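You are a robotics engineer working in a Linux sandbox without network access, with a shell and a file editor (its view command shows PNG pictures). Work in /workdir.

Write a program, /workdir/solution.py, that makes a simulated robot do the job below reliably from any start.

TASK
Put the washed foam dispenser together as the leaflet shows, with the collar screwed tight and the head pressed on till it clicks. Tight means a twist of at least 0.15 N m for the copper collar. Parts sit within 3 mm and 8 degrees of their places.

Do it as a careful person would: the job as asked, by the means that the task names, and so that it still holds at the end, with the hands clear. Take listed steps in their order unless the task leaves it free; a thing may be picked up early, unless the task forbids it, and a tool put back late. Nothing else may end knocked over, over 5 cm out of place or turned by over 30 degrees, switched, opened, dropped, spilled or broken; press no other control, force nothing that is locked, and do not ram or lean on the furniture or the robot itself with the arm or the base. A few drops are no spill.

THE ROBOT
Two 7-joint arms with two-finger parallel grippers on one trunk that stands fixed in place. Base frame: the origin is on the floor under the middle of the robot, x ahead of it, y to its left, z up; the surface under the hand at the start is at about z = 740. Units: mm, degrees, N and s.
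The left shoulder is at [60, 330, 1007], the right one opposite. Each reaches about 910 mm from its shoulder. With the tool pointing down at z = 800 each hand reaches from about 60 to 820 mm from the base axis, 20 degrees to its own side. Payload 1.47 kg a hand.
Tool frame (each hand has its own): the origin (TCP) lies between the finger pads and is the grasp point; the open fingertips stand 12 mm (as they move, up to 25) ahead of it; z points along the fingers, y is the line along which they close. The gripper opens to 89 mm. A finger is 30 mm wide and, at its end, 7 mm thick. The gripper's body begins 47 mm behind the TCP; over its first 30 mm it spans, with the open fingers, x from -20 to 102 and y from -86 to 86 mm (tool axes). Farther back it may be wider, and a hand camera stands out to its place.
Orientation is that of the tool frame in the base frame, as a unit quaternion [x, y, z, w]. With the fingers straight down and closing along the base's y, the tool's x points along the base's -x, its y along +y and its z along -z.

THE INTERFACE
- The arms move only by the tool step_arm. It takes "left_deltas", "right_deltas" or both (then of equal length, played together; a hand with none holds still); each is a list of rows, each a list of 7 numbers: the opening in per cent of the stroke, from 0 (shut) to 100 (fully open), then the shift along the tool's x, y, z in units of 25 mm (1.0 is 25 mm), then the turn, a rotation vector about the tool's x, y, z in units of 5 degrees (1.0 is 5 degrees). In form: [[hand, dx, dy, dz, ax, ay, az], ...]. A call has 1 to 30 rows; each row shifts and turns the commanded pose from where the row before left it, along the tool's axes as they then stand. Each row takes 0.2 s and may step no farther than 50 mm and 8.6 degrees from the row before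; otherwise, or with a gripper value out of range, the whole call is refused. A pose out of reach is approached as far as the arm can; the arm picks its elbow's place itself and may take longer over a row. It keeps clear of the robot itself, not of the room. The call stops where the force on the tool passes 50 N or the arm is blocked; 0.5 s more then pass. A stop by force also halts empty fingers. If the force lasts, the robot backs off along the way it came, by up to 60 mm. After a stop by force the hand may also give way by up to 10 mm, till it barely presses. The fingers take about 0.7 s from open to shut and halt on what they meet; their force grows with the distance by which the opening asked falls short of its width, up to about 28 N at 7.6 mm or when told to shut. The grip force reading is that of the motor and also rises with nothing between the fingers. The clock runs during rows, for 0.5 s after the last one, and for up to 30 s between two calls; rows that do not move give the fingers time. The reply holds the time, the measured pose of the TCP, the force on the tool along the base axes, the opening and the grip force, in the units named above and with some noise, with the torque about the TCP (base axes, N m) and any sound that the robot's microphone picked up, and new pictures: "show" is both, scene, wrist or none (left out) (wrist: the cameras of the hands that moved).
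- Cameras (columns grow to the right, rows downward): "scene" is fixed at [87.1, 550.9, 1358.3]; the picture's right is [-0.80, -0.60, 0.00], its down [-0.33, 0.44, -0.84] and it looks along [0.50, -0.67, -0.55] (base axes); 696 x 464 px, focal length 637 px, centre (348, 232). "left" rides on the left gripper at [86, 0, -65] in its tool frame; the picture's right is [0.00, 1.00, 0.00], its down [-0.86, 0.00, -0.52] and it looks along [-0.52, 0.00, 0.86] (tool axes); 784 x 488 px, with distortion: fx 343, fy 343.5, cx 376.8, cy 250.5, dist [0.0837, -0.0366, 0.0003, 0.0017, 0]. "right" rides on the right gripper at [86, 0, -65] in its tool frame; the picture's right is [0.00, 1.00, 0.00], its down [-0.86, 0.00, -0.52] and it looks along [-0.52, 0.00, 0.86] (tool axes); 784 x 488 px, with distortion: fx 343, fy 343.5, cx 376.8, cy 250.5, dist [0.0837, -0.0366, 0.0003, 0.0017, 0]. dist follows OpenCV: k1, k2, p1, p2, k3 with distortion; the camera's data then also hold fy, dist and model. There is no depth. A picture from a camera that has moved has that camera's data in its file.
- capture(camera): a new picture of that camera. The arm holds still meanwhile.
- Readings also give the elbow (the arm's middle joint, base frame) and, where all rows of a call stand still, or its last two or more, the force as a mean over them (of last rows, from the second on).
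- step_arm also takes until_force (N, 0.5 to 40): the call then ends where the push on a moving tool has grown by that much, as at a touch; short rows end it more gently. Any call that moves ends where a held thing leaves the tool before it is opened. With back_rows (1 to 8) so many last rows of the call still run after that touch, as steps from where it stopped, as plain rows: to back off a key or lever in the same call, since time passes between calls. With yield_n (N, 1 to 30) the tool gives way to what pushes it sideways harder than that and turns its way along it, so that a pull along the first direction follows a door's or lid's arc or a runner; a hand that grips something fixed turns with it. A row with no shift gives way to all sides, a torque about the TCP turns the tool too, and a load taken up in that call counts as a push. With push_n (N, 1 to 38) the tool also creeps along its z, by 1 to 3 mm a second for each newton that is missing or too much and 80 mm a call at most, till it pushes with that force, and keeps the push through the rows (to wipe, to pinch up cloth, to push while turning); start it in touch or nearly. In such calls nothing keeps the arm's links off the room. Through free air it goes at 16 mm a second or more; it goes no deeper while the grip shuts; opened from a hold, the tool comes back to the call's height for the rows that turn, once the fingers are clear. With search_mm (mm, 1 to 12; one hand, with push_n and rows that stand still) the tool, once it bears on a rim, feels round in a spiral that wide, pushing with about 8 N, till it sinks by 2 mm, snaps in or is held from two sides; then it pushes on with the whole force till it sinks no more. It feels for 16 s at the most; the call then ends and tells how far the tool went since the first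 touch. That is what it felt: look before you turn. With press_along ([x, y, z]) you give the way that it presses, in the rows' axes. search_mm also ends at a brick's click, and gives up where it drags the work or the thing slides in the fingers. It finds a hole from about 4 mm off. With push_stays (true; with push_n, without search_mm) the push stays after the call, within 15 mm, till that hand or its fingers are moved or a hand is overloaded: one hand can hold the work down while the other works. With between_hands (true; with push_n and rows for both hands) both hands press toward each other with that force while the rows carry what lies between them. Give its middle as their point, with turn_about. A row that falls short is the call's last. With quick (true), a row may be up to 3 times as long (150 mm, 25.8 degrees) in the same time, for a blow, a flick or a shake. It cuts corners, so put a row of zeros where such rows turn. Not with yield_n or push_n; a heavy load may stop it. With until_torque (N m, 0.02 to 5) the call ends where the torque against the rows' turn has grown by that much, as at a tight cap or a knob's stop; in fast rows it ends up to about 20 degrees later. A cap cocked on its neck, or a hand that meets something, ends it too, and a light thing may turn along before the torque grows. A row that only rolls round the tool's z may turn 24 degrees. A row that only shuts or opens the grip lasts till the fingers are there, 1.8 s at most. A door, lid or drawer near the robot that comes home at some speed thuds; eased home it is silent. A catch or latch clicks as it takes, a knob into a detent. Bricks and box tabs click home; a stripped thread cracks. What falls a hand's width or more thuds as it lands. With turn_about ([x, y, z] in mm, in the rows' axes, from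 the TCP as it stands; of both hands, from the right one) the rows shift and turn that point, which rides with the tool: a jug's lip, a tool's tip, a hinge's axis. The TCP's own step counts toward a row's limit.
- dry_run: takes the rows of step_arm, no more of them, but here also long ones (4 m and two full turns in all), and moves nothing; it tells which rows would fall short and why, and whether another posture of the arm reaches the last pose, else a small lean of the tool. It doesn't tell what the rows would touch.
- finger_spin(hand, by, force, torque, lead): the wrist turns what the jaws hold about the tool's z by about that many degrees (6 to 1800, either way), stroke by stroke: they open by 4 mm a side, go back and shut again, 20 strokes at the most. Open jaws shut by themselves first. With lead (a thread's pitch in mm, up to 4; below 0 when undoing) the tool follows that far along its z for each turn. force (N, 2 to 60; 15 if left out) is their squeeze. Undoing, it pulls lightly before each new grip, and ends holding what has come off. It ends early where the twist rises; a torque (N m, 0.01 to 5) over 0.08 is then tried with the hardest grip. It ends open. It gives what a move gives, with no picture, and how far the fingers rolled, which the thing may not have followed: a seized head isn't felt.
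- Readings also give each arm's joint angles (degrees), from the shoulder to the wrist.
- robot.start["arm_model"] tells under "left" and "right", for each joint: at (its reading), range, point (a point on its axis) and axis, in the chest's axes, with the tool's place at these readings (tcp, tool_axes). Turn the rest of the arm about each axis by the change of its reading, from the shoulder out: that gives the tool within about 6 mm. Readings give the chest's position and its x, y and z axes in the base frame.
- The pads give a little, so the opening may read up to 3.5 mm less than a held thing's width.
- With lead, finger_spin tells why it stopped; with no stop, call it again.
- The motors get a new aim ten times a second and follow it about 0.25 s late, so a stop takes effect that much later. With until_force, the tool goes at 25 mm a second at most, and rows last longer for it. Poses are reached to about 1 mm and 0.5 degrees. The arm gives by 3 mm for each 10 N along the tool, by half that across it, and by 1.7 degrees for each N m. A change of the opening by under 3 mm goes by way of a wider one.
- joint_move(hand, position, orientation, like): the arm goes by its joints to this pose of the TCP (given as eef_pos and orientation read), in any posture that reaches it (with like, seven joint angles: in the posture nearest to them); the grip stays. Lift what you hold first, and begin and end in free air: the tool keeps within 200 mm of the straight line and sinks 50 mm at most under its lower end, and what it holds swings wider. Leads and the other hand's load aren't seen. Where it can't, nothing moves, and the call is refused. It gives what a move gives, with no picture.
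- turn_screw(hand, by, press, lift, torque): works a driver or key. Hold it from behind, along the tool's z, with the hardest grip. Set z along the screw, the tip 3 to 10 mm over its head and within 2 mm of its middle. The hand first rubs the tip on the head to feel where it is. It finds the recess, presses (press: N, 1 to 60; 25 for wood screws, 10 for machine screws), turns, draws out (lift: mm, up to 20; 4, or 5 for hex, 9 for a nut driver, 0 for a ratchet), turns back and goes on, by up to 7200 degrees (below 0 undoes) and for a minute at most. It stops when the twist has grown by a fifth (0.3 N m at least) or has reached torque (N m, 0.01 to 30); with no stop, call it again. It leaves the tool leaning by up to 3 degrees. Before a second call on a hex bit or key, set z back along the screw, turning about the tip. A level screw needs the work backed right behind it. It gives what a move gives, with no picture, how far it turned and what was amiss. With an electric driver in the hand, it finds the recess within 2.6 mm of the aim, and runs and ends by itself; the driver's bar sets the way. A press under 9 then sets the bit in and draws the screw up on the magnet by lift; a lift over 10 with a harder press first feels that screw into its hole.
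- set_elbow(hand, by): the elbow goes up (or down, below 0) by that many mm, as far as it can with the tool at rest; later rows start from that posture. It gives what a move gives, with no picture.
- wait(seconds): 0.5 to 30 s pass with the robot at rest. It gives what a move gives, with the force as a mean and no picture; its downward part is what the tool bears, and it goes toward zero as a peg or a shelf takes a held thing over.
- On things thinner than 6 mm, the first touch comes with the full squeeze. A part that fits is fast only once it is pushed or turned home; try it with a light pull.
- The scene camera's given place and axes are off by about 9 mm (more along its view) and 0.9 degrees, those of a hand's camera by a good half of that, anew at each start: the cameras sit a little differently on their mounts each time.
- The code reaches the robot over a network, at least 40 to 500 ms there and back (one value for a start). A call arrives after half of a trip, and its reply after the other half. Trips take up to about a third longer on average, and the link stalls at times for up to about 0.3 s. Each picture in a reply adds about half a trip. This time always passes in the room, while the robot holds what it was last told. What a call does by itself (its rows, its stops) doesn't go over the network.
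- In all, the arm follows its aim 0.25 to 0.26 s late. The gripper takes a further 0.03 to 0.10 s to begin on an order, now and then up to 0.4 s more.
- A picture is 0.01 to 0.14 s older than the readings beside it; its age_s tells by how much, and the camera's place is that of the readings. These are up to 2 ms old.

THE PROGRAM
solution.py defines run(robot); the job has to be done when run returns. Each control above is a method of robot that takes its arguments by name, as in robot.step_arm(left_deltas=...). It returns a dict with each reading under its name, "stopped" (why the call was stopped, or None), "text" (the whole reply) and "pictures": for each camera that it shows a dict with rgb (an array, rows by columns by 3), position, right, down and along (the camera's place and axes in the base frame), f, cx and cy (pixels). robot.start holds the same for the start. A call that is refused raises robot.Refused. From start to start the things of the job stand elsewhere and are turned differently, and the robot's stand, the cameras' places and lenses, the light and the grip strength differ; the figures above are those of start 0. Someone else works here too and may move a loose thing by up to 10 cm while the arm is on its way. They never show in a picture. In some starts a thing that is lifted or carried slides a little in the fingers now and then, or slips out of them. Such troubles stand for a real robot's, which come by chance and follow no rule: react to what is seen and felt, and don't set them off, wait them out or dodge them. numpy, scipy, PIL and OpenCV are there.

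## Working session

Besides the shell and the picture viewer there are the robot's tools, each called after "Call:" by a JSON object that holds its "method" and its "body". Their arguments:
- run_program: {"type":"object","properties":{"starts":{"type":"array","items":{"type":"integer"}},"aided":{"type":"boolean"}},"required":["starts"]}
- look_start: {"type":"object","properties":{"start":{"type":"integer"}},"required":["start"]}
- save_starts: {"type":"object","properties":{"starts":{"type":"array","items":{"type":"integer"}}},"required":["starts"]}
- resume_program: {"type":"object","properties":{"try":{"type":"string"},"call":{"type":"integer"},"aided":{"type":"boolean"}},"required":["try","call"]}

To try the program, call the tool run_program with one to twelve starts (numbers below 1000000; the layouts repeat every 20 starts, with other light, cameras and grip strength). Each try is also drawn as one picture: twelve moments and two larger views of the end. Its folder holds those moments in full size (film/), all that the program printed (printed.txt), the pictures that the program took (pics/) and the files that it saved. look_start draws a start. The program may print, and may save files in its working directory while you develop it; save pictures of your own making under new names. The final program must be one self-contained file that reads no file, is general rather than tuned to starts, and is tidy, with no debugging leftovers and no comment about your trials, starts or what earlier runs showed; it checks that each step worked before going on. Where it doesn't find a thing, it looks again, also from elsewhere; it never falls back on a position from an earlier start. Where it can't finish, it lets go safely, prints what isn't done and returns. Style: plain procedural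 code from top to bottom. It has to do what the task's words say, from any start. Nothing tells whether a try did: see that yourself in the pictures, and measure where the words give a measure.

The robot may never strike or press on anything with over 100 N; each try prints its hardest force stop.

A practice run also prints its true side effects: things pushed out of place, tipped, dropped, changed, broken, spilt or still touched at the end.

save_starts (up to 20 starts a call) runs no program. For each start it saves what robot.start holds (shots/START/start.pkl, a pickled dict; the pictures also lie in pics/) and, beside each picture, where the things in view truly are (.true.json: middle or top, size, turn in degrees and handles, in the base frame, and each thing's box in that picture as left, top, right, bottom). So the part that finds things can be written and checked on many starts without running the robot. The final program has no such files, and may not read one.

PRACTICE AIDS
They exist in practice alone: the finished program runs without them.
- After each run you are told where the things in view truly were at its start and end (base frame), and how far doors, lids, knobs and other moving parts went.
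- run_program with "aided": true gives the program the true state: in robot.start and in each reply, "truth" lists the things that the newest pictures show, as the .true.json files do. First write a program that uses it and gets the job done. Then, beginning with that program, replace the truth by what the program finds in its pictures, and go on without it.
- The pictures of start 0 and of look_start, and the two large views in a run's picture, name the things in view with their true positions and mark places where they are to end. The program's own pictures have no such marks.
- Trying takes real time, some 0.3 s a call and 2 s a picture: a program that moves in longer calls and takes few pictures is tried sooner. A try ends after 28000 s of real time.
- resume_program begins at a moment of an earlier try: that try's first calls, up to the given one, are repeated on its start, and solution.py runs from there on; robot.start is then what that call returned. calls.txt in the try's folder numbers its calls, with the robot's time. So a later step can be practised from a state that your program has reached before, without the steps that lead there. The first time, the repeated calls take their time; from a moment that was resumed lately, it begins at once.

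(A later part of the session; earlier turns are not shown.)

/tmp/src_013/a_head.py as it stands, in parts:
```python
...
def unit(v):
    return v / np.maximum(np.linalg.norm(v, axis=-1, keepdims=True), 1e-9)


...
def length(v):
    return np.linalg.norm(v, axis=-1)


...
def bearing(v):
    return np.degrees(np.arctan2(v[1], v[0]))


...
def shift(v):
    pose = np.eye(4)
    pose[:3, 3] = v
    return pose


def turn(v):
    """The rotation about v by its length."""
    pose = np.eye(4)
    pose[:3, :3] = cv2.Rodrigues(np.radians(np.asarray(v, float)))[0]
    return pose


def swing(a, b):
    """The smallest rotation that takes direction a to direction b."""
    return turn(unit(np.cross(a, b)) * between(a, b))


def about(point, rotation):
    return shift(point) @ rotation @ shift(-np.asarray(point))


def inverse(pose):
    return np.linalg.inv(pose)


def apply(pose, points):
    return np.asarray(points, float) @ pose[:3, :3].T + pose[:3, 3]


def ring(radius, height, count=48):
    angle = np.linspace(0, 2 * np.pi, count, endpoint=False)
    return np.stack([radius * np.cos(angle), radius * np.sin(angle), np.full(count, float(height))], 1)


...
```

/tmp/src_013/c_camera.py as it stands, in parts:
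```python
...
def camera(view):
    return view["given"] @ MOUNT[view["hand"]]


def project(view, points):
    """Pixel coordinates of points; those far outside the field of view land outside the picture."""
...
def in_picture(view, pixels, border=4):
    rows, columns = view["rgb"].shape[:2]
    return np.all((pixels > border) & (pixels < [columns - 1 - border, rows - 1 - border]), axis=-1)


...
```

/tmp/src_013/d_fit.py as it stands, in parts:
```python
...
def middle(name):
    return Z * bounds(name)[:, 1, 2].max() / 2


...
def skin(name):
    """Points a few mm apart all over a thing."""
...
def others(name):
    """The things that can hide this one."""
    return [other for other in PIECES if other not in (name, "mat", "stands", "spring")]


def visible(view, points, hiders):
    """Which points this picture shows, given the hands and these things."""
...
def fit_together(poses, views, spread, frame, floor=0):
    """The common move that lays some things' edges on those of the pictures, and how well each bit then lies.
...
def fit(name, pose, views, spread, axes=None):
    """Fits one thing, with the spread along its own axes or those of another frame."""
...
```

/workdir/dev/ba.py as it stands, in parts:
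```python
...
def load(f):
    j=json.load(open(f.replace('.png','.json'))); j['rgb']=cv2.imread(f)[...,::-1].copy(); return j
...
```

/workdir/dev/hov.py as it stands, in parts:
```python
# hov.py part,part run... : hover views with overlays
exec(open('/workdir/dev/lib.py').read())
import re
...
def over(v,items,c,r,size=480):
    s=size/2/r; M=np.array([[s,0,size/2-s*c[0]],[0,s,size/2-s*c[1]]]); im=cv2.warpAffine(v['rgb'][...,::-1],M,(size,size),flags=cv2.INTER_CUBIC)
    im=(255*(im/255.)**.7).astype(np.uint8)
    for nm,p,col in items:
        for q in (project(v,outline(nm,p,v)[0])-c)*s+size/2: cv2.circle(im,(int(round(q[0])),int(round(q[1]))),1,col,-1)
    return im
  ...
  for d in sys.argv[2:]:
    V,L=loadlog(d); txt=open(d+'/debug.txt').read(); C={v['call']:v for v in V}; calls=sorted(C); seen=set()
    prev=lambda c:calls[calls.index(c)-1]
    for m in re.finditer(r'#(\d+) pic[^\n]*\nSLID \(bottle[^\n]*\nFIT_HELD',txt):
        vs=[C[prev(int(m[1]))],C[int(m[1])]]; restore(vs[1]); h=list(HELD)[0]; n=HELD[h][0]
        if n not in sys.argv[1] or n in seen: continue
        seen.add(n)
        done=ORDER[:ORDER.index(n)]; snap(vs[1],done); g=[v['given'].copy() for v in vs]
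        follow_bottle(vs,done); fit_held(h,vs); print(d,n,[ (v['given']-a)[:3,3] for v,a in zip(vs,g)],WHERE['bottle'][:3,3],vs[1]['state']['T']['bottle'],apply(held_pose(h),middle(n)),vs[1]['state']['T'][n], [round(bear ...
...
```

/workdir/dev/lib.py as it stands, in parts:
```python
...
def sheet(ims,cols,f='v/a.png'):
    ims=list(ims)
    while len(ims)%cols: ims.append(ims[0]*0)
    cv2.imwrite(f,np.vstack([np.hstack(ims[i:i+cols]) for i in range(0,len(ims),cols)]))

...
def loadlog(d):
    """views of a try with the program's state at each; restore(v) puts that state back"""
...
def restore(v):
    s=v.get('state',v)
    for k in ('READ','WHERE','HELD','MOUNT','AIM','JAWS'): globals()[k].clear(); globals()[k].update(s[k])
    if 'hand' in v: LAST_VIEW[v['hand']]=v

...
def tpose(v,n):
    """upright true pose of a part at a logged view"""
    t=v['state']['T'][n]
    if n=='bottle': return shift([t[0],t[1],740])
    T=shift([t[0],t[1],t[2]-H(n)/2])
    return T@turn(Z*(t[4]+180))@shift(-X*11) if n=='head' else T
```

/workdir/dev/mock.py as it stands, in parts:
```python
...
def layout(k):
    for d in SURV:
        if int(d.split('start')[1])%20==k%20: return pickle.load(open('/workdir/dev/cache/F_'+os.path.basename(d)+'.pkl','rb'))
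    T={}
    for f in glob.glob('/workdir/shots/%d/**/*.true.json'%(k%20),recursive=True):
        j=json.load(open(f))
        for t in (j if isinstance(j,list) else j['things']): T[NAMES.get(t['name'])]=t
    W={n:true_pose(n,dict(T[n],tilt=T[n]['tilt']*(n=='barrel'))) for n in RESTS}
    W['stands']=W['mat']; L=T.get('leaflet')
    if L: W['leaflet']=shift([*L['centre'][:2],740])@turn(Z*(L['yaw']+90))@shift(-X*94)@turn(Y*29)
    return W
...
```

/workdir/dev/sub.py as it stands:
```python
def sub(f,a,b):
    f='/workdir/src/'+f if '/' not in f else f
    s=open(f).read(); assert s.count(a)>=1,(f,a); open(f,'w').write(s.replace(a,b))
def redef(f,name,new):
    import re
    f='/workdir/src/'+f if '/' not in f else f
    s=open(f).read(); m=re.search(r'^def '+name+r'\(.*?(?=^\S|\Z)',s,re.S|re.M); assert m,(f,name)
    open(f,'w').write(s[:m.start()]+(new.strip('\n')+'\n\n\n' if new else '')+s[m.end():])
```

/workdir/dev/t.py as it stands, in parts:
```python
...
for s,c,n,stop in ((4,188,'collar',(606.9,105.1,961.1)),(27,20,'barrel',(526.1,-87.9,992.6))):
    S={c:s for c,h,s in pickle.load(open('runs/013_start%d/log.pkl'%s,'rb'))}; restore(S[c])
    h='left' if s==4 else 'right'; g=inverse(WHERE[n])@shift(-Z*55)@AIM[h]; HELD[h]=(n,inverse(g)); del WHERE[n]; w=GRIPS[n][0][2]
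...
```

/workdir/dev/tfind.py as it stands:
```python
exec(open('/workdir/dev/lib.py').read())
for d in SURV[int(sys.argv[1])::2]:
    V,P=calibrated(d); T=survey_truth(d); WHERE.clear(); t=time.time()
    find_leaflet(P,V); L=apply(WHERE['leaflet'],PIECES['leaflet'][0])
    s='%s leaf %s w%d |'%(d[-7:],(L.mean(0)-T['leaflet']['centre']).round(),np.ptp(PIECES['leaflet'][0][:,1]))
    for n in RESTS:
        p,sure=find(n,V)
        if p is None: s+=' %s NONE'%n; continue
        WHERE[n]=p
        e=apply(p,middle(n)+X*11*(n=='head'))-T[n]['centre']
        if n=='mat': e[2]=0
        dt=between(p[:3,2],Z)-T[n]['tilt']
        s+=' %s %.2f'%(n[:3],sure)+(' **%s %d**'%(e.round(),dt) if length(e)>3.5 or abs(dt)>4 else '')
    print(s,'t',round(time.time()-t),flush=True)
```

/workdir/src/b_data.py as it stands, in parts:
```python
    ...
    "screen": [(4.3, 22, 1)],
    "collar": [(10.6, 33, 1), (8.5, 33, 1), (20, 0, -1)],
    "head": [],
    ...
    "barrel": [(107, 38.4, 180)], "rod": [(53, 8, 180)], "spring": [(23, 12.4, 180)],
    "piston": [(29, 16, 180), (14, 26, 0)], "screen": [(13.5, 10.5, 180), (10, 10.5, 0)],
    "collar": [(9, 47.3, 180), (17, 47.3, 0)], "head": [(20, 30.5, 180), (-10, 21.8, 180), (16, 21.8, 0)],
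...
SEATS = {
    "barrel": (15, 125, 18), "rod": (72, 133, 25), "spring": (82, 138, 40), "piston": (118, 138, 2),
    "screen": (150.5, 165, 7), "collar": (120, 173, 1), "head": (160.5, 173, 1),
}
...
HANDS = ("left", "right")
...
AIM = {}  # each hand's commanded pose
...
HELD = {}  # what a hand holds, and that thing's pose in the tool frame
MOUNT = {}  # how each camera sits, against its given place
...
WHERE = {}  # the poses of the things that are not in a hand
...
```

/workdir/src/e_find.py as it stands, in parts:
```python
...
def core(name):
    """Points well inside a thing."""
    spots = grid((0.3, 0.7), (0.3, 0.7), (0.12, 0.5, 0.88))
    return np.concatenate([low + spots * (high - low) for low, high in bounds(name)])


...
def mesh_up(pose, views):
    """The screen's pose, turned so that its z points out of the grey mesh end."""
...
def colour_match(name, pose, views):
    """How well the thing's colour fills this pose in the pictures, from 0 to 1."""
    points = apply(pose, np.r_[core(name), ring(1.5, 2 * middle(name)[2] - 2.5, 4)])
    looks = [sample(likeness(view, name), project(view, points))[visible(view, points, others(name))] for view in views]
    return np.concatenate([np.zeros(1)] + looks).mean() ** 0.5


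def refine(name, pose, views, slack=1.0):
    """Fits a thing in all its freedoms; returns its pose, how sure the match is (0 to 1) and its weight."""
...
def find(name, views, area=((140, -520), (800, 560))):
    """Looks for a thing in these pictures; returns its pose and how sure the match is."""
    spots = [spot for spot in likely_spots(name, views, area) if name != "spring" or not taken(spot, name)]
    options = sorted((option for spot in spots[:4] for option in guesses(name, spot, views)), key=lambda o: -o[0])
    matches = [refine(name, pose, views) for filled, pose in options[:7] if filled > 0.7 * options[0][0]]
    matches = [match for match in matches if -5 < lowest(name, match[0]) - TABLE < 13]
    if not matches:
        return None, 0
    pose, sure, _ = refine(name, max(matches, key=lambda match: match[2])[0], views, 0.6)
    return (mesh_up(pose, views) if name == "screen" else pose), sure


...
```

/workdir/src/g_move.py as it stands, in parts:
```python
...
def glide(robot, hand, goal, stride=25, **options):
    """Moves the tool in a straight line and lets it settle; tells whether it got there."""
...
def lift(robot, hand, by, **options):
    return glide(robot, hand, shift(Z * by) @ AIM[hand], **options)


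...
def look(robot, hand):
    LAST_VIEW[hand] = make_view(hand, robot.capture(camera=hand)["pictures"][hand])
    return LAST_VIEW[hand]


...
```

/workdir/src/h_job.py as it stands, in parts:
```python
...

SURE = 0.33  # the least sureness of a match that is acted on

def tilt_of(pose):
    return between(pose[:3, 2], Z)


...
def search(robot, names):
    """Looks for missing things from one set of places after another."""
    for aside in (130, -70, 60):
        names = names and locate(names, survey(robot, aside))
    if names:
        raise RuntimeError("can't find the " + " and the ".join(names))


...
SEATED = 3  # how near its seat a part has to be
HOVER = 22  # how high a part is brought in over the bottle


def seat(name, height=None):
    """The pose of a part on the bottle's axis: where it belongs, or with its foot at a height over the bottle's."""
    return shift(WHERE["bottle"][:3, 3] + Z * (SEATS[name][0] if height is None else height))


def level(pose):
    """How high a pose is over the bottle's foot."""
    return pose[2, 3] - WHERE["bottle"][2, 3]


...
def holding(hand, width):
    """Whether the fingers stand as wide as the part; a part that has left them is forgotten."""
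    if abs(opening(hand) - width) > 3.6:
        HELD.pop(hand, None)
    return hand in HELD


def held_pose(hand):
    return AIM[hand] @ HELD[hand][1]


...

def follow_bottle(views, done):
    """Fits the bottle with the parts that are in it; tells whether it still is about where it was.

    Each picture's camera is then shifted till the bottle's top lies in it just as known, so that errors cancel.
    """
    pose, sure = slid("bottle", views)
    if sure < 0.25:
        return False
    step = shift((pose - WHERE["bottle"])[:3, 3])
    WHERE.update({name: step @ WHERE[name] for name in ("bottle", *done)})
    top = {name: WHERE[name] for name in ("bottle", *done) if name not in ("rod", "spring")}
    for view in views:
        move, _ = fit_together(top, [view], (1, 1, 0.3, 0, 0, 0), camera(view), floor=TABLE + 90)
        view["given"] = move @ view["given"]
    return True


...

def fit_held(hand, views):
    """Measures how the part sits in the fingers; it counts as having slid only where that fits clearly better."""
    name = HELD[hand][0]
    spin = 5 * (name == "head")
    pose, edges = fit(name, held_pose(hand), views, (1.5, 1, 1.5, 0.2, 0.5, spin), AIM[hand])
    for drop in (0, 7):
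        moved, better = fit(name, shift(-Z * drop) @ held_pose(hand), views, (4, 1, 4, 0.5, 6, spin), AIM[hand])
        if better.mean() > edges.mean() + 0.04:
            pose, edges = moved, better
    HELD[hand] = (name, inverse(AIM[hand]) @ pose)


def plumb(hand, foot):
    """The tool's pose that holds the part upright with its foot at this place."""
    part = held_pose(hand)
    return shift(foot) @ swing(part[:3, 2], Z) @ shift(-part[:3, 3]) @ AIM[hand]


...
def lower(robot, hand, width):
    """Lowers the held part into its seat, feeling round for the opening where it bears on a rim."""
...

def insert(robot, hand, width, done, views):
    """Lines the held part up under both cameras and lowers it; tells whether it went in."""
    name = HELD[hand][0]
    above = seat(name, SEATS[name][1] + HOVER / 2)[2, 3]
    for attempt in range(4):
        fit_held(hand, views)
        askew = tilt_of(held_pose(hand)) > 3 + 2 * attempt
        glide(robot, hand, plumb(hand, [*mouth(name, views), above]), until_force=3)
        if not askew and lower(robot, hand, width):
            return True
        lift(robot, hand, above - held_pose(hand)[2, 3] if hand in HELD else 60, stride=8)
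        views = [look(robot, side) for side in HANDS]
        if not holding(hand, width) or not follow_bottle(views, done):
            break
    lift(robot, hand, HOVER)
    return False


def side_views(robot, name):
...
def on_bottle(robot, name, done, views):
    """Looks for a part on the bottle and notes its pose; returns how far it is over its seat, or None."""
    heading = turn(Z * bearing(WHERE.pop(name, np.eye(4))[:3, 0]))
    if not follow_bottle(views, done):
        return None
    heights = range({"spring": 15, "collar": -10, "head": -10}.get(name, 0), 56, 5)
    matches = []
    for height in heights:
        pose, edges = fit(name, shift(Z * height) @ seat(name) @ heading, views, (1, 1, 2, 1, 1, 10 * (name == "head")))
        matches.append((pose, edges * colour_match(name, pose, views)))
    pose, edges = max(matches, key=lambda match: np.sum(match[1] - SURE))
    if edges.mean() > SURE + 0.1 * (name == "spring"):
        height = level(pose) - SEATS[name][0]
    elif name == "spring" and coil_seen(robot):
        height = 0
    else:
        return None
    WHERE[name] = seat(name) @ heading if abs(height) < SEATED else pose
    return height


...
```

View /workdir/v/a.png

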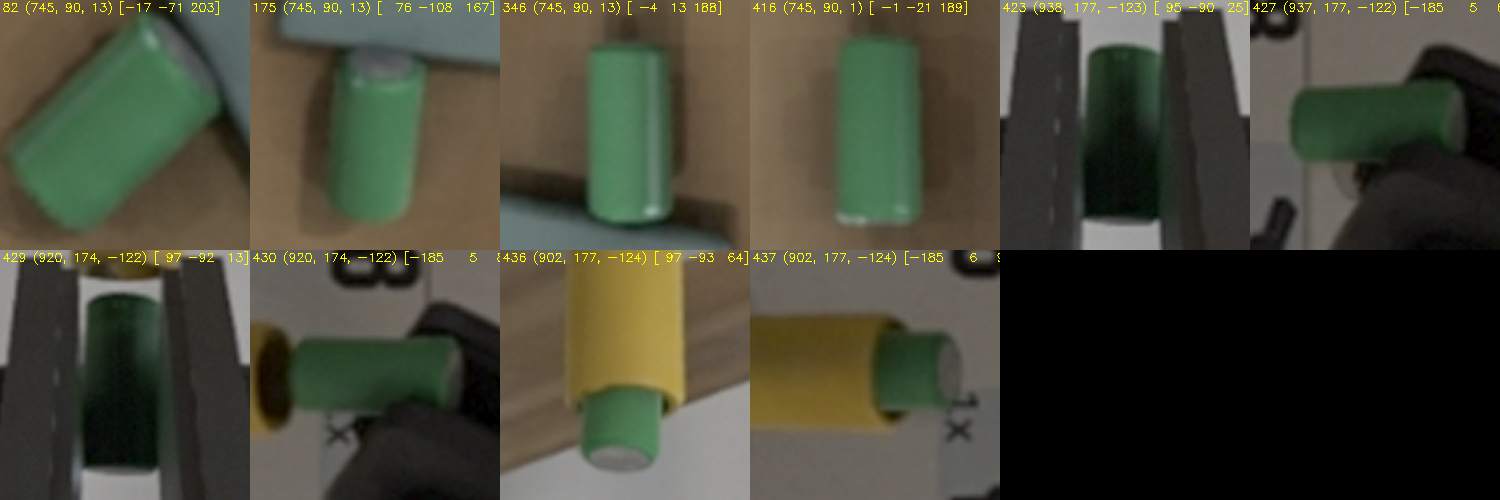

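```bash
cd /workdir && export OMP_NUM_THREADS=1; cat > /tmp/m.py <<'E'
__name__='x'
exec(open('/workdir/dev/hov.py').read())
V,L=loadlog('runs/013_start5'); o=[]
for v in V[10:]:
    if 'state' not in v: continue
    restore(v); t=v['state']['T']['screen']; c=np.array(t[:3],float); far=length(camera(v)[:3,3]-c)
    if t[3] in(90,91) and in_picture(v,project(v,c),20) and visible(v,c[None],others('screen'))[0]:
        f=unit(camera(v)[:3,3]-c)@[-.2,.98,0]
        if f>.3:
            im=over(v,[],project(v,c),17*343/far,250); cv2.putText(im,'%d f%.1f'%(v['call'],f),(2,11),0,.4,(0,255,255),1); o.append((-f/far,im))
ims+= [i for _,i in sorted(o,key=lambda x:x[0])[:4]]
for k in (5,15):
    f=glob.glob('shots/%d/**/*scene.true.json'%k,recursive=True)[0]; j=json.load(open(f)); j=j if isinstance(j,list) else j['things']
    t=[t for t in j if 'screen' in t['name']][0]; print(t); b=[v for k_,v in t.items() if 'box' in k_][0]; im=cv2.imread(f.replace('.true.json','.png')); x,y=int(b[0]+b[2])//2,int(b[1]+b[3])//2
    ims.append(cv2.resize(im[y-15:y+15,x-15:x+15],(250,250),interpolation=cv2.INTER_CUBIC))
sheet(ims,6)
E
python3 /tmp/m.py
```

```text
{'name': 'foam screen', 'centre': [435.0, 124.0, 745.0], 'size': [11.0, 11.0, 22.0], 'yaw': 13.0, 'tilt': 90, 'foot_top_z': [738.0, 753.0], 'box': [335, 230, 349, 240]}
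{'name': 'foam screen', 'centre': [396.0, 1.0, 745.0], 'size': [11.0, 11.0, 22.0], 'yaw': 90.0, 'tilt': 90, 'foot_top_z': [738.0, 753.0], 'box': [428, 255, 441, 265]}
```

View /workdir/v/a.png

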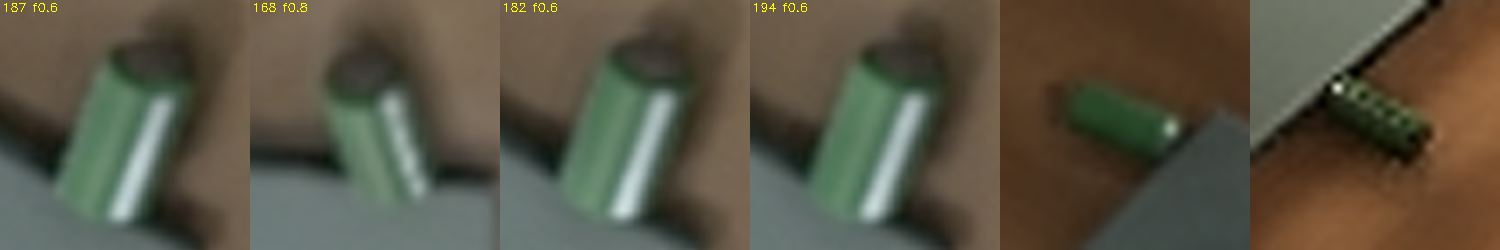

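```bash
cd /workdir && export OMP_NUM_THREADS=1 OPENBLAS_NUM_THREADS=1; cp -r src /tmp/src_015pre
cat > /tmp/e.py <<'E'
exec(open('/workdir/dev/sub.py').read())
redef('e_find.py','mesh_up','')
sub('e_find.py','''    pose, sure, _ = refine(name, max(matches, key=lambda match: match[2])[0], views, 0.6)
    return (mesh_up(pose, views) if name == "screen" else pose), sure
''','''    return refine(name, max(matches, key=lambda match: match[2])[0], views, 0.6)[:2]
''')
sub('e_find.py','''apply(pose, np.r_[core(name), ring(1.5, 2 * middle(name)[2] - 2.5, 4)])''','''apply(pose, middle(name) + (skin(name) - middle(name)) * (0.8, 0.8, 1 - 2 / middle(name)[2]))''')
sub('b_data.py','''[(13.5, 10.5, 180), (10, 10.5, 0)]''','''[(13.5, 10.5, 180)]''')
s=open('/workdir/src/d_fit.py').read()
s+='''def sighted(name, pose, views, slack, lean=0, floor=0):
    """An upright thing's pose from how far to the side each picture shows it, and how well its edges lie.

    Each picture is fitted by itself, so a camera's error is the same for all things that are near each other.
    """
    sides, rises, offsets, edges = [], [], [], []
    for view in views:
        toward = camera(view)[:3, 3] - apply(pose, middle(name) * (1 + (floor > 0)))
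        frame = shift(pose[:3, 3]) @ turn(Z * bearing(toward))
        move, scores = fit_together({name: pose}, [view], (0, slack, slack, lean, 0, 0), frame, floor)
        move = inverse(frame) @ move @ frame
        sides.append(frame[:3, 1])
        rises.append(frame[:3, 0] * toward[2] / length(toward[:2]))
        offsets.append((move[1, 3], move[1, 2], move[2, 3]))
        edges.append(scores)
    step, tip, _ = np.linalg.lstsq(np.r_[sides, 0.12 * np.eye(3)], np.r_[offsets, np.zeros((3, 3))], rcond=None)[0].T
    step[2] = np.mean(np.array(offsets)[:, 2] + np.array(rises) @ step)
    return shift(step) @ about(pose[:3, 3], swing(Z, Z + tip)) @ pose, np.concatenate(edges)


'''
open('/workdir/src/d_fit.py','w').write(s)
redef('h_job.py','follow_bottle','''
def follow_bottle(views, done):
    """Notes where the bottle stands now, with the parts in it; tells whether that is about where it was."""
    pose, edges = sighted("bottle", WHERE["bottle"], views, 3)
    if edges.mean() * colour_match("bottle", pose, views) < SURE:
        return False
    step = shift((pose - WHERE["bottle"])[:3, 3] * (1, 1, 0))
    WHERE.update({name: step @ WHERE[name] for name in ("bottle", *done)})
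    return True
''')
redef('h_job.py','mouth','')
redef('h_job.py','fit_held','''
def measure_held(hand, views):
    """Measures the held part against what it goes into or over; it counts as tipped only where that fits much better."""
    name = HELD[hand][0]
    pose, edges = sighted(name, held_pose(hand), views, 2)
    for slack, lean, margin in ((6, 0, 0.04), (5, 7, 0.1)):
        moved, better = sighted(name, pose, views, slack, lean)
        if better.mean() > edges.mean() + margin:
            pose, edges = moved, better
    host = {"barrel": "bottle", "collar": "barrel", "screen": "piston", "head": "piston"}.get(name, "barrel")
    mouth, _ = sighted(host, WHERE[host], views, 1.5, floor=WHERE["bottle"][2, 3] + (90 if host == "bottle" else 120))
    HELD[hand] = (name, inverse(AIM[hand]) @ WHERE[host] @ inverse(mouth) @ pose)
''')
redef('h_job.py','insert','''
def insert(robot, hand, width, done, views):
    """Lines the held part up under both cameras, twice over, and lowers it; tells whether it went in."""
    name = HELD[hand][0]
    close = BARREL_DIPPED if name == "barrel" else SEATS[name][1] + 8
    for attempt in range(6):
        measure_held(hand, views)
        glide(robot, hand, plumb(hand, seat(name, close)[:3, 3]), stride=10, until_force=3)
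        if attempt % 2:
            if lower(robot, hand, width):
                return True
            lift(robot, hand, close - level(held_pose(hand)) if hand in HELD else 0, stride=8)
        views = [look(robot, side) for side in HANDS]
        if not holding(hand, width) or not follow_bottle(views, done):
            break
    lift(robot, hand, SEATS[name][1] + HOVER - level(held_pose(hand)) if hand in HELD else 70, stride=12)
    return False
''')
sub('h_job.py','''HOVER = 22  # how high a part is brought in over the bottle
''','''HOVER = 22  # how high a part is brought in over the bottle
BARREL_DIPPED = 62  # the height of the barrel's foot when only its slim end is in the neck
''')
sub('h_job.py','''pose, edges = fit(name, shift(Z * height) @ seat(name) @ heading, views, (1, 1, 2, 1, 1, 10 * (name == "head")))''','''pose, edges = sighted(name, shift(Z * height) @ seat(name) @ heading, views, 1.5, floor=WHERE["bottle"][2, 3] + 100)''')
E
python3 /tmp/e.py; cat > dev/teval.py <<'E'
# offline: hover measurement, on_bottle and find_bottle against the truth
exec(open('/workdir/dev/lib.py').read())
import re
np.set_printoptions(precision=1)
coil_seen=lambda r:True
mode=sys.argv[1]; ORDER=list(SEATS)
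def snap(v,done,off=(1,-1,0)):
    b=tpose(v,'bottle'); WHERE['bottle']=shift(off)@b
    for n in done: WHERE[n]=seat(n,111 if n=='collar' else None)
_s=sighted; S=[]
def sighted(n,p,vs,*a,**k):
    r=_s(n,p,vs,*a,**k); S.append((n,r[0],r[1].mean(),len(r[1]),colour_match(n,r[0],vs))); return r
for d in sys.argv[2:]:
    V,L=loadlog(d); txt=open(d+'/debug.txt').read(); C={v['call']:v for v in V}; calls=sorted(C); out=[]
    prev=lambda c:calls[calls.index(c)-1]
    if mode in('hover','moved'):
        for m in re.finditer(r'#(\d+) pic[^\n]*\n(SLID \(bottle|FOLLOW_BOTTLE)[^\n]*\n(FIT|MEASURE)_HELD',txt):
            vs=[C[prev(int(m[1]))],C[int(m[1])]]; restore(vs[1]); h=list(HELD)[0]; n=HELD[h][0]; done=ORDER[:ORDER.index(n)]; snap(vs[1],done); T=vs[1]['state']['T']; S.clear()
            if mode=='moved':
                r=[]
                for far in (1,10,20,35):
                    snap(vs[1],done,apply(turn(Z*int(m[1])*far),X*far)); follow_bottle(vs,done); r.append('%d%s'%(100*S[-1][2]*S[-1][4],'' if length((S[-1][1]-tpose(vs[1],'bottle'))[:2,3])<3 else '!'))
                out.append(n[:2]+'/'.join(r)); continue
            ok=follow_bottle(vs,done); measure_held(h,vs); host=S[-1][0]
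            c=apply(held_pose(h),middle(n)); tc=apply(tpose(vs[1],n),middle(n))
            out.append('%s%s[%.1f %.1f %.1f]%s'%(n[:2],'' if ok else '!',*((c[:2]-WHERE['bottle'][:2,3])-(tc[:2]-T[host][:2])),c[2]-tc[2],'t%.0f/%d'%(tilt_of(held_pose(h)),T[n][3]) if tilt_of(held_pose(h))>1 else ''))
    if mode=='on':
        for m in re.finditer(r'#(\d+) pic[^\n]*\n(?:SLID \(bottle|FOLLOW_BOTTLE)[^\n]*\n(?!FIT_HELD|MEASURE)',txt):
            k=re.search(r'ON_BOTTLE \((\w+)|(PLAN|FIND|hold_bottle)',txt[m.end():])
            if not k or not k[1]: continue
            n=k[1]; vs=[C[prev(int(m[1]))],C[int(m[1])]]; restore(vs[1]); done=ORDER[:ORDER.index(n)]; snap(vs[1],done); T=vs[1]['state']['T']; S.clear()
            hh=on_bottle(None,n,done,vs); best=lambda:max(S[1:] or S,key=lambda s:(s[2]*s[4]-SURE)*s[3]); b=best(); su=S[0][2]*S[0][4]; neg=''
            if n!='head' and hh is not None and hh<4:
                S.clear(); on_bottle(None,ORDER[len(done)+1],done+[n],vs); neg=' x%d'%(100*max(s[2]*s[4] for s in S[1:]))
            out.append('%s %s(%d*%d b%d%s)'%(n[:2],'None' if hh is None else '%.1f'%(hh-(tpose(vs[1],n)[2,3]-seat(n)[2,3])),100*b[2],100*b[4],100*su,neg))
    if mode=='find':
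        for m in re.finditer(r'#(\d+) pic[^\n]*\n(FIND \(mat[^\n]*\n)?FIND \(bottle',txt):
            i=calls.index(int(m[1])); vs=[C[c] for c in calls[i-7:i+1]]; restore(vs[-1])
            if m[2]: MOUNT.update(C[calls[i+1]]['state']['MOUNT'])
            p,su=find('bottle',vs); out.append('none' if p is None else '%.0f(%.2f z%.0f)'%(length(p[:2,3]-vs[-1]['state']['T']['bottle'][:2]),su,p[2,3]-740))
    print(d[-2:],*out,flush=True)
E
(python3 dev/teval.py hover runs/013* > /tmp/hover.txt 2>&1;python3 dev/teval.py moved runs/013* >> /tmp/hover.txt 2>&1) & python3 dev/teval.py on runs/013*; wait; cat /tmp/hover.txt
```

```text
10 ba 1.7(56*93 b39 x0) ro 1.1(83*98 b57 x15) ro 0.5(74*84 b55 x22) sp 0.0(49*0 b60 x0) pi -0.4(58*98 b61 x0) sc -1.4(49*88 b60 x0) co 0.8(54*98 b48 x7) co 1.0(56*96 b52 x5) he 0.5(68*95 b70) he -0.3(61*88 b69) he -1.0(67*92 b73) he -0.2(64*91 b72) he -0.5(60*84 b73)
21 ba 0.4(62*86 b33 x0) ro 0.5(85*98 b57 x17) sp 0.0(0*0 b54 x0) pi 0.2(59*99 b57 x0) sc 0.3(49*84 b61 x0) sc -0.4(42*80 b57 x0) co 0.2(51*98 b54 x7)
22 ba 0.3(60*88 b40 x0) ro -0.3(86*96 b56 x24) ro 0.1(86*98 b60 x19)
27 ba 0.2(68*84 b42 x0) ro 0.8(81*97 b46 x20) sp 0.0(33*51 b53 x0) pi -0.8(56*97 b48 x0) sc -0.9(45*85 b52 x0)
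t4 ba 0.7(58*92 b35 x0) ro 0.9(88*98 b58 x20) ro 0.3(90*98 b65 x21) sp 0.0(0*0 b52 x0) pi -0.1(63*99 b63 x0) sc -0.9(51*88 b68 x0)
t5 ba 0.9(66*96 b42 x0) ro 4.4(64*82 b53) ro -0.4(76*96 b53 x18) sp 0.0(25*0 b61 x0) pi -0.1(60*99 b57 x0) sc -2.8(56*99 b52 x0)
t6
t9 ba None(36*69 b25) ro -0.4(81*74 b47 x12) sp 0.0(0*0 b36 x0) pi -0.7(60*97 b43 x0) sc -1.0(50*91 b38 x1) co 0.2(53*97 b34 x5) co 1.3(56*88 b38 x2)
10 ba[-0.1 0.0 -2.1] ro[-0.7 0.2 -0.2] ro[-0.8 0.1 0.7] sp[-0.2 -0.1 0.4] pi[-0.9 0.6 -0.5] sc[-0.0 -0.4 2.6] co[-0.4 -0.8 0.4] he[-0.5 0.6 -1.3] he[-0.9 -1.0 0.5] he[-0.4 0.4 -0.3] he[0.5 0.8 -1.1]
21 ba[0.2 -0.4 -0.7] ro[0.2 -0.2 0.6] sp[0.5 -0.2 0.2] pi[-0.1 -0.3 0.1] sc[0.2 0.6 0.4] sc[0.2 0.3 1.1] co[-1.3 -1.5 0.6]
22 ba[0.2 0.8 0.2] ro[0.0 -0.1 1.2]
27 ba[-0.1 -0.9 -0.6]t1/1 ro[0.2 -1.4 0.9] sp[0.0 -0.2 0.0] pi[0.3 -0.3 0.2] sc[0.2 0.1 0.8] co[1.0 -0.3 1.2]
t4 ba[-0.8 0.4 -1.0] ro[0.2 0.7 0.0] sp[0.1 -0.3 0.7] pi[0.3 0.0 0.6] sc[0.6 1.5 0.6]
t5 ba[-0.6 -0.4 0.5] ro[0.2 -0.8 1.7] sp[-0.6 -0.7 -0.3] pi[-0.7 -1.5 -0.0] pi[-1.1 -0.1 0.0] sc[-1.2 -0.2 2.0]
t6 ba[0.2 -0.8 -0.8]
t9 ba[-0.5 0.5 -0.3] ba[-0.4 -0.3 -2.0] ro[-0.1 -0.8 0.7] sp[-0.1 -0.1 0.7] pi[0.1 0.2 -0.2] sc[-0.9 -0.2 1.1] co[-0.5 -0.2 1.1]
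10 ba59/27!/24!/6! ro58/29!/19!/6! ro51/32!/9!/7! sp63/33/12!/9! pi61/31/10!/6! sc58/18!/25!/8! co56/33/14!/7! he73/21!/12!/7! he72/37/10!/5! he72/32/18!/15! he73/30!/19!/9!
21 ba59/34!/10!/7! ro57/33/22!/11! sp54/20!/9!/9! pi60/41!/10!/7! sc61/29!/19!/18! sc57/34/15!/13! co61/22!/18!/15!
22 ba53/49/27!/11! ro48/32/9!/9!
27 ba57/44/20!/17! ro43/23!/12!/8! sp51/25!/9!/6! pi40/18!/15!/5! sc47/35!/15!/12! co50/22!/12!/8!
t4 ba55/44/24!/9! ro59/26!/18!/7! sp55/35!/12!/12! pi53/27!/12!/11! sc56/30/25!/8!
t5 ba55/50/17!/17! ro55/19!/10!/5! sp57/36/22!/9! pi55/22!/18!/7! pi62/33!/15!/8! sc56/27/8!/9!
t6 ba51/42/32!/15!
t9 ba53/50/12!/12! ba40/35/17!/7! ro43/27/25!/9! sp36/15!/16!/9! pi40/16!/6!/7! sc34/18!/6!/10! co39/25!/7!/7!
```

```bash
cd /workdir && export OMP_NUM_THREADS=1 OPENBLAS_NUM_THREADS=1; cat > /tmp/e.py <<'E'
exec(open('/workdir/dev/sub.py').read())
redef('h_job.py','follow_bottle','''
def follow_bottle(views, done):
    """Notes where the bottle stands now, with the parts in it; tells whether that is about where it was."""
    pose = WHERE["bottle"]
    for slack in (6, 2):
        pose, edges = sighted("bottle", pose, views, slack)
    step = (pose - WHERE["bottle"])[:3, 3]
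    if edges.mean() * colour_match("bottle", pose, views) < SURE or abs(step[2]) > 3:
        return False
    WHERE.update({name: shift(step * (1, 1, 0)) @ WHERE[name] for name in ("bottle", *done)})
    return True
''')
sub('h_job.py','''    heading = turn(Z * bearing(WHERE.pop(name, np.eye(4))[:3, 0]))
    if not follow_bottle(views, done):
        return None
''','''    heading = turn(Z * bearing(WHERE.setdefault(name, seat(name))[:3, 0]))
    followed = follow_bottle(views, done)
    del WHERE[name]
    if not followed:
        return None
''')
sub('h_job.py','SURE = 0.33','SURE = 0.29')
sub('h_job.py','SURE + 0.1 * (name == "spring")','SURE + 0.12 * (name in ("rod", "spring"))')
sub('/workdir/dev/teval.py',"follow_bottle(vs,done); r.append('%d%s'%(100*S[-1][2]*S[-1][4],","ok=follow_bottle(vs,done); r.append('%s%d%s'%('+'*int(ok),100*S[-1][2]*S[-1][4],")
sub('/workdir/dev/teval.py',"S[1:]","S[2:]")
sub('/workdir/dev/teval.py',"su=S[0][2]*S[0][4]","su=S[1][2]*S[1][4]")
E
python3 /tmp/e.py; (python3 dev/teval.py moved runs/013* > /tmp/hover.txt 2>&1; python3 dev/teval.py find runs/013* >> /tmp/hover.txt;  python3 dev/tfind.py 1 >> /tmp/hover.txt) & python3 dev/tfind.py 0; wait; cat /tmp/hover.txt
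```

```text
_start4 leaf [-21.  -0.   2.] w420 | mat 0.64 bot 0.62 bar 0.69 rod 0.67 pis 0.58 scr 0.54 col 0.51 hea 0.66 spr 0.66 t 15
_start6 leaf [-21.   4.   2.] w420 | mat 0.64 bot 0.59 bar 0.72 rod 0.69 pis 0.54 scr 0.51 col 0.44 **[-0.  0.  0.] 4** hea 0.62 spr 0.66 t 16
start15 leaf [-21.  -1.   2.] w420 | mat 0.59 bot 0.55 bar 0.65 rod 0.66 pis 0.58 scr 0.79 col 0.49 hea 0.52 spr 0.60 t 13
start20 leaf [-20.  -0.   3.] w420 | mat 0.65 bot 0.61 bar 0.71 rod 0.65 pis 0.60 scr 0.47 col 0.50 hea 0.64 spr 0.66 t 13
start23 leaf [-20.   1.   1.] w420 | mat 0.64 bot 0.57 bar 0.70 rod 0.65 pis 0.59 scr 0.57 col 0.45 **[ 0. -0.  0.] -6** hea 0.66 spr 0.64 t 13
start28 leaf [-21.  -1.   2.] w420 | mat 0.66 bot 0.62 bar 0.68 rod 0.65 pis 0.56 scr 0.56 col 0.49 hea 0.55 spr 0.67 t 15
start33 leaf [-21.  -0.   2.] w420 | mat 0.64 bot 0.59 bar 0.70 rod 0.70 pis 0.60 scr 0.50 col 0.47 hea 0.59 spr 0.74 t 15
start37 leaf [-20.  -6.   2.] w420 | mat 0.72 bot 0.56 bar 0.71 rod 0.71 pis 0.61 scr 0.48 col 0.51 hea 0.61 spr 0.67 t 18
10 ba47/14!/17!/6! ro+60/32/+30/5! ro+50/23!/12!/6! sp+64/+45/12!/9! pi+60/+50/38/7! sc+58/31/25!/5! co+57/42/23!/7! he+76/+49/20!/7! he+73/50/15!/6! he+75/+60/24/15! he+77/+58/27/9!
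21 ba+63/41!/22!/8! ro+60/+50/22!/11! sp+59/+46/13!/14! pi+64/31/10!/13! sc+66/+45/24!/15! sc+60/41/24!/13! co+61/+47/31/16!
22 ba+57/+57/26!/10! ro+59/26/9!/12!
27 ba+62/+58/23!/17! ro+46/+35/13!/11! sp+54/26!/10!/7! pi+48/22/+29/5! sc+55/34/15!/11! co+54/38/10!/14!
t4 ba+55/+41/29!/6! ro+64/+56/29/7! sp+58/+42/15!/10! pi+62/+43/12!/10! sc+65/32/36/8!
t5 ba+56/+51/23!/18! ro+58/42/9!/7! sp+61/35/26!/10! pi+59/47/20!/6! pi+63/40/17!/9! sc+55/+57/15!/8!
t6 ba+50/+50/30!/17!
t9 ba+53/35/23!/23! ba+40/+40/18!/8! ro+48/34/23!/8! sp+37/18/17!/9! pi+38/25/18!/6! sc+36/+34/22/9! co+41/27/13!/11!
10 0(0.61 z2) 1(0.66 z1) 1(0.66 z1) 16(0.19 z1) 0(0.53 z0)
21 1(0.57 z1)
22 1(0.63 z0) 1(0.66 z1)
27 1(0.55 z1) 1(0.52 z1) 0(0.58 z1) 0(0.41 z0) 23(0.15 z0) 0(0.37 z0)
t4 1(0.63 z0) 1(0.69 z-0) 1(0.68 z0)
t5 0(0.60 z2) 1(0.67 z2) 14(0.17 z0) 1(0.47 z1) 1(0.66 z1) 1(0.39 z1) 1(0.46 z1) 1(0.68 z2) 1(0.42 z1) 1(0.49 z1)
t6 1(0.59 z2) 1(0.60 z2) 3(0.14 z-0) 21(0.22 z2) 19(0.21 z-1) 21(0.21 z-3)
t9 2(0.48 z-0) 2(0.49 z0)
_start5 leaf [-20.   0.   3.] w420 | mat 0.69 bot 0.61 bar 0.70 rod 0.69 pis 0.58 scr 0.71 col 0.45 hea 0.65 spr 0.74 t 17
_start9 leaf [-21.  -2.   3.] w420 | mat 0.59 bot 0.50 bar 0.58 rod 0.62 pis 0.60 scr 0.59 col 0.43 hea 0.53 spr 0.62 t 14
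_start2 leaf [-20.   6.   3.] w420 | mat 0.62 bot 0.54 bar 0.51 rod 0.68 pis 0.59 scr 0.47 col 0.54 hea 0.69 spr 0.50 t 15
start21 leaf [-21.   3.   3.] w420 | mat 0.67 bot 0.57 bar 0.67 rod 0.68 pis 0.53 scr 0.51 col 0.50 hea 0.66 spr 0.64 t 14
start27 leaf [-21.  -1.   4.] w420 | mat 0.63 bot 0.56 bar 0.69 rod 0.64 pis 0.62 scr 0.57 col 0.48 hea 0.55 spr 0.64 t 14
start32 leaf [-22.  -0.   3.] w420 | mat 0.70 bot 0.57 bar 0.66 rod 0.71 pis 0.55 scr 0.56 col 0.55 hea 0.53 spr 0.69 t 14
start36 leaf [-21.   0.   3.] w420 | mat 0.67 bot 0.59 bar 0.63 rod 0.70 pis 0.59 scr 0.61 col 0.49 hea 0.56 spr 0.63 t 14
start38 leaf [-22.   0.   1.] w420 | mat 0.60 bot 0.59 bar 0.69 rod 0.64 pis 0.58 scr 0.49 col 0.48 hea 0.64 spr 0.65 t 13
```

```bash
cd /workdir && grep -n "PLAN (collar" runs/013_start27/debug.txt | cut -c1-100; grep -A22 -m1 "PLAN (collar" runs/013_start27/debug.txt | sed 's/  */ /g; s/\[ /[/g; s/ \]/]/g' | cut -c1-200; grep -h "FIND (collar" runs/013_start{27,5,9,4}/debug.txt | sed 's/  */ /g' | cut -c14-100
```

```text
255:PLAN (collar) -> {cost:0.30 hand:left grasp:<[-0.   7.9 30.6] z[  0.1 -19.6 -53.8]> width:47.30 
PLAN (collar) -> {cost:0.30 hand:left grasp:<[-0. 7.9 30.6] z[0.1 -19.6 -53.8]> width:47.30 gape:65.30} 
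 #173 t338 travel<pick_up r [497. -305.5 1061.] F [0. 0.4 0.2] T -0.01 0.03 w 88.8 
 #174 t339 travel<pick_up r [240.4 -518.8 1059.3] F [-0.4 -1.3 0.2] T 0.0 -0.01 w 88.8 
 #175 t341 travel<pick_up l [519.4 -160. 829.9] F [-0.2 0.1 -0.1] T -0.04 0.0 w 58.3 
 #176 pic l 
SLID (collar) -> (<[519.9 -165. 743.8] z[0. -6.7 56.9]> 0.47) 
 #177 t343 set_jaws<pick_up l [519.5 -160.7 830.4] F [0.4 -0.2 0.2] T -0.02 -0.01 w 65.5 
 #178 t346 glide<pick_up l [518.8 -161.2 775.3] F [0.4 -0.9 -0.1] T -0.01 0.0 w 65.5 
 #179 t347 set_jaws<pick_up l [519. -161.2 775.6] F [0.6 0.3 -0.2] T -0.02 -0.03 w 47.1 
 #180 t350 glide<lift l [520.4 -161.7 834.9] F [0.4 0.7 -1.] T -0.03 -0.01 w 47.1 | collar(520,-167,819,9,159)
PICK_UP (collar) -> True 
 #181 t354 travel<carry<bring l [525.8 189.8 1035.7] F [0.3 0.5 -0.3] T -0.05 -0.02 w 46.7 | collar(530,189,1022,2,53)
 #182 t355 travel<carry<bring l [525.9 189.9 964.9] F [-0.7 -1. 0.1] T -0.02 0.0 w 46.7 | collar(530,189,951,2,53)
 #183 pic l 
 #184 t360 travel<look_at<carry r [452.8 -346.5 1067.2] F [-0.5 0.2 0.4] T 0.0 -0.01 w 88.8 
 #185 t363 travel<look_at<carry r [309. 170.7 1055.4] F [-0.2 -0.1 -0.7] T 0.01 0.01 w 88.8 
 #186 t364 travel<look_at<carry r [428.6 170.4 964.6] F [-0.1 0.3 0.1] T 0.02 -0.02 w 88.8 | collar(530,189,952,2,53)
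 #187 pic r collar(530,189,951,2,53)
SLID (bottle) -> (<[518.1 190.7 741.6] z[0. 0. 57.3]> 0.53) 
FIT_HELD (left 1.30) -> None <[13.9 0.8 26.2] z[-20.7 -0.4 -53.4]> at <[529.8 187.9 936.2] z[-1.1 0.7 57.3]>
MOUTH (collar) -> [516.3 190.9] 
 #188 t367 glide<insert l [512.9 192.7 947.7] F [0.4 0.1 -0.5] T -0.03 0.05 w 46.7 | collar(517,192,934,0,53)
 #189 pic l 
 -> (<[ 519.6 -164.5 744. ] z[-0.9 -7.1 56.8]> 0.49) 
 -> (<[ 519.3 -164.6 743.8] z[ 0. -6.7 56.9]> 0.50) 
 -> (<[ 406.5 -168.5 743.8] z[-0. -4.5 57.1]> 0.43) 
 -> (<[ 406.6 -167.5 742.6] z[-2.1 -6.2 56.9]> 0.43) 
 -> (<[ 407.1 -167.7 742.8] z[-3.7 -6.7 56.8]> 0.43) 
 -> (<[ 406.9 -161.1 766.3] z[ 0.5 -28.6 -49.6]> 0.38) 
 -> (<[397.5 142.5 744.8] z[-3.4 -4.6 57. ]> 0.44) 
 -> (<[398.1 142.1 742.9] z[-7.8 -0.7 56.8]> 0.46) 
 -> (<[ 361.6 -214.1 740.7] z[-0.3 0.9 57.3]> 0.51) 
 -> (<[ 361.6 -214.1 740.2] z[ 0.3 0.7 57.3]> 0.52) 
 -> (<[467. -60.2 776.3] z[-17.2 0.7 -54.7]> 0.40) 
```

```bash
cd /workdir && export OMP_NUM_THREADS=1 OPENBLAS_NUM_THREADS=1; cat > /tmp/m.py <<'E'
__name__='x'
exec(open('/workdir/dev/hov.py').read())
_r=refine; S=[]
def refine(n,p,*a):
    r=_r(n,p,*a); S.append('%d>%d:%d/%d'%(tilt_of(p),tilt_of(r[0]),r[1]*100,r[2])); return r
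for k in (5,4,27,9,10,21):
    d='runs/013_start%d'%k; V,L=loadlog(d); txt=open(d+'/debug.txt').read(); C={v['call']:v for v in V}; calls=sorted(C)
    for m in list(re.finditer(r'#(\d+) pic[^\n]*\n(FIND[^\n]*\n)*?FIND \(collar',txt))[-2:]:
        i=calls.index(int(m[1])); vs=[C[c] for c in calls[i-7:i+1]]; restore(C[calls[min(i+1,len(calls)-1)]]); WHERE.pop('collar',None); S.clear()
        p,s=find('collar',vs); print(k,vs[-1]['state']['T']['collar'],*S)
    if k in (5,4):
        for v in vs: c=apply(p,middle('collar')); ims.append(over(v,[('collar',p,(0,255,0))],project(v,c),36*343/length(camera(v)[:3,3]-c),230))
sheet(ims,8)
E
python3 /tmp/m.py
```

```text
5 (406, -170, 759, 7, 104) 145>150:34/179 90>94:35/157 90>87:29/126 0>6:42/321 180>176:41/262 6>6:42/322
5 (406, -170, 759, 6, 104) 145>139:38/228 90>86:37/175 90>88:29/128 0>5:42/332 180>174:41/261 5>5:42/331
4 (361, -214, 756, 0, -15) 180>179:55/324 145>151:39/171 0>0:51/361 90>96:34/136 90>94:43/210 0>0:52/373
4 (463, -60, 761, 180, 102) 90>85:39/178 90>100:39/176 145>158:41/264 0>1:39/304 158>162:43/279
27 (519, -166, 760, 9, 159) 145>144:34/167 90>97:37/171 90>79:29/111 0>6:46/327 180>178:46/268 6>6:47/332
27 (519, -166, 760, 9, 159) 145>146:36/184 90>97:37/171 90>79:29/109 0>6:47/338 180>178:47/278 6>6:48/341
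9 (395, 142, 760, 8, 3) 145>143:32/135 0>6:43/291 90>85:30/117 90>89:35/169 180>172:44/251 6>6:42/290
9 (395, 142, 760, 8, 3) 145>155:33/153 0>6:43/300 90>87:32/133 90>77:33/177 180>172:44/257 6>7:44/305
10 (356, 51, 756, 0, -46) 0>0:55/424 145>141:46/237 180>177:59/374 90>89:46/199 90>79:48/259 0>1:54/420
10 (356, 51, 756, 0, -46) 0>1:53/456 145>147:44/280 180>177:57/407 90>93:45/244 90>88:41/213 1>1:52/450
21 (588, -103, 756, 0, 31) 145>138:38/218 0>0:49/387 180>178:52/339 90>96:38/182 90>87:38/194 0>0:49/383
```

View /workdir/v/a.png

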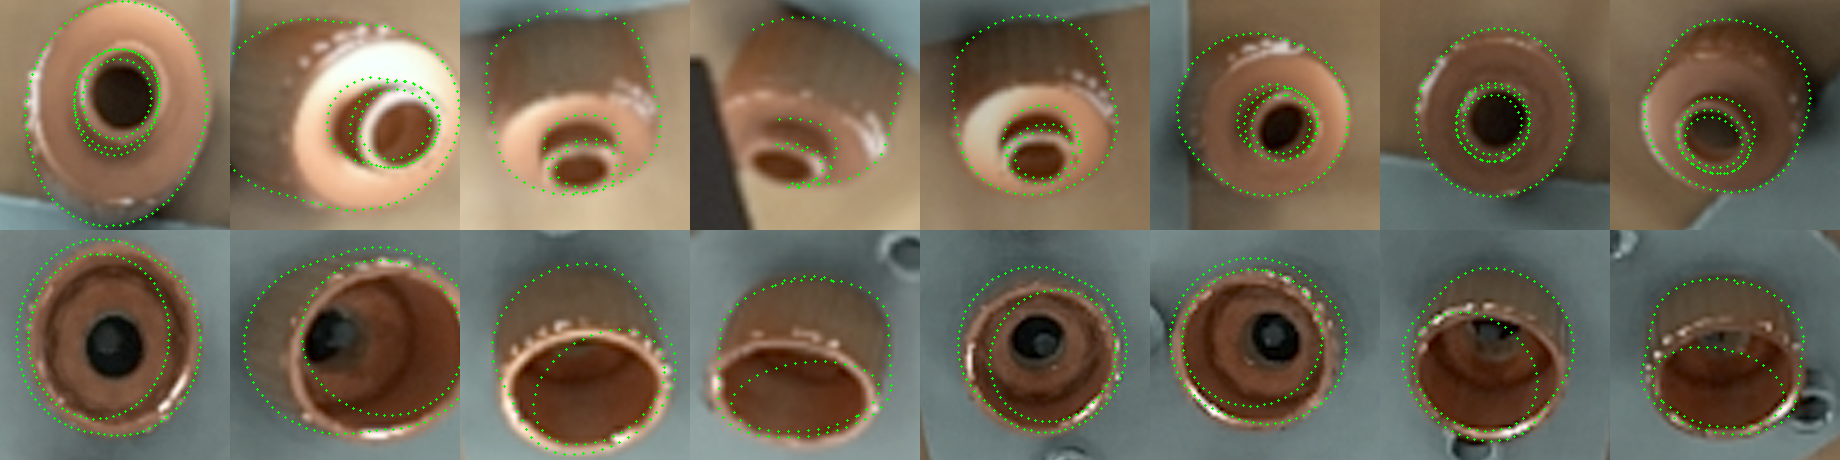

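```bash
cd /workdir && export OMP_NUM_THREADS=1 OPENBLAS_NUM_THREADS=1; cat > /tmp/e.py <<'E'
exec(open('/workdir/dev/sub.py').read())
sub('b_data.py','(8.5, 33, 1), (20, 0, -1)]','(8.5, 33, 1), (22.7, 24, 1), (21, 0, -1), (23.4, 0.5, -1)]')
sub('e_find.py','if filled > 0.7 * options[0][0]','if filled > 0.5 * options[0][0]')
E
python3 /tmp/e.py; python3 /tmp/m.py
```

```text
5 (406, -170, 759, 7, 104) 145>168:44/430 90>94:36/206 90>87:28/129 0>5:45/443 180>172:48/489 5>6:45/444
5 (406, -170, 759, 6, 104) 145>147:37/331 90>94:37/217 90>88:29/137 0>2:47/473 180>173:47/480 2>2:46/462
4 (361, -214, 756, 0, -15) 180>178:59/543 145>163:41/306 0>0:55/485 90>98:38/223 90>94:43/242 0>0:56/495
4 (463, -60, 761, 180, 102) 90>85:39/187 90>98:39/194 145>172:51/550 0>4:43/423 180>177:53/576 177>177:53/577
27 (519, -166, 760, 9, 159) 145>163:37/299 90>95:37/199 90>79:29/119 0>6:50/441 180>175:51/466 6>6:51/445
27 (519, -166, 760, 9, 159) 145>130:38/280 90>95:38/203 90>86:26/91 0>6:52/458 180>175:52/472 6>6:52/458
9 (395, 142, 760, 8, 3) 145>150:33/219 0>6:44/373 90>88:31/158 90>89:36/209 180>175:42/352 6>7:44/365
9 (395, 142, 760, 8, 3) 145>150:34/221 0>7:45/385 90>89:31/153 90>89:35/207 180>173:43/365 7>7:45/382
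10 (356, 51, 756, 0, -46) 0>1:59/564 145>149:47/361 180>175:60/579 90>94:44/251 90>78:50/300 145>144:5/-64 1>1:59/563
10 (356, 51, 756, 0, -46) 0>1:57/621 145>154:48/487 180>177:60/655 90>91:43/283 90>90:36/194 1>1:57/618
21 (588, -103, 756, 0, 31) 145>146:38/332 0>0:52/501 180>178:54/533 90>90:37/218 90>86:40/255 0>0:52/499
```

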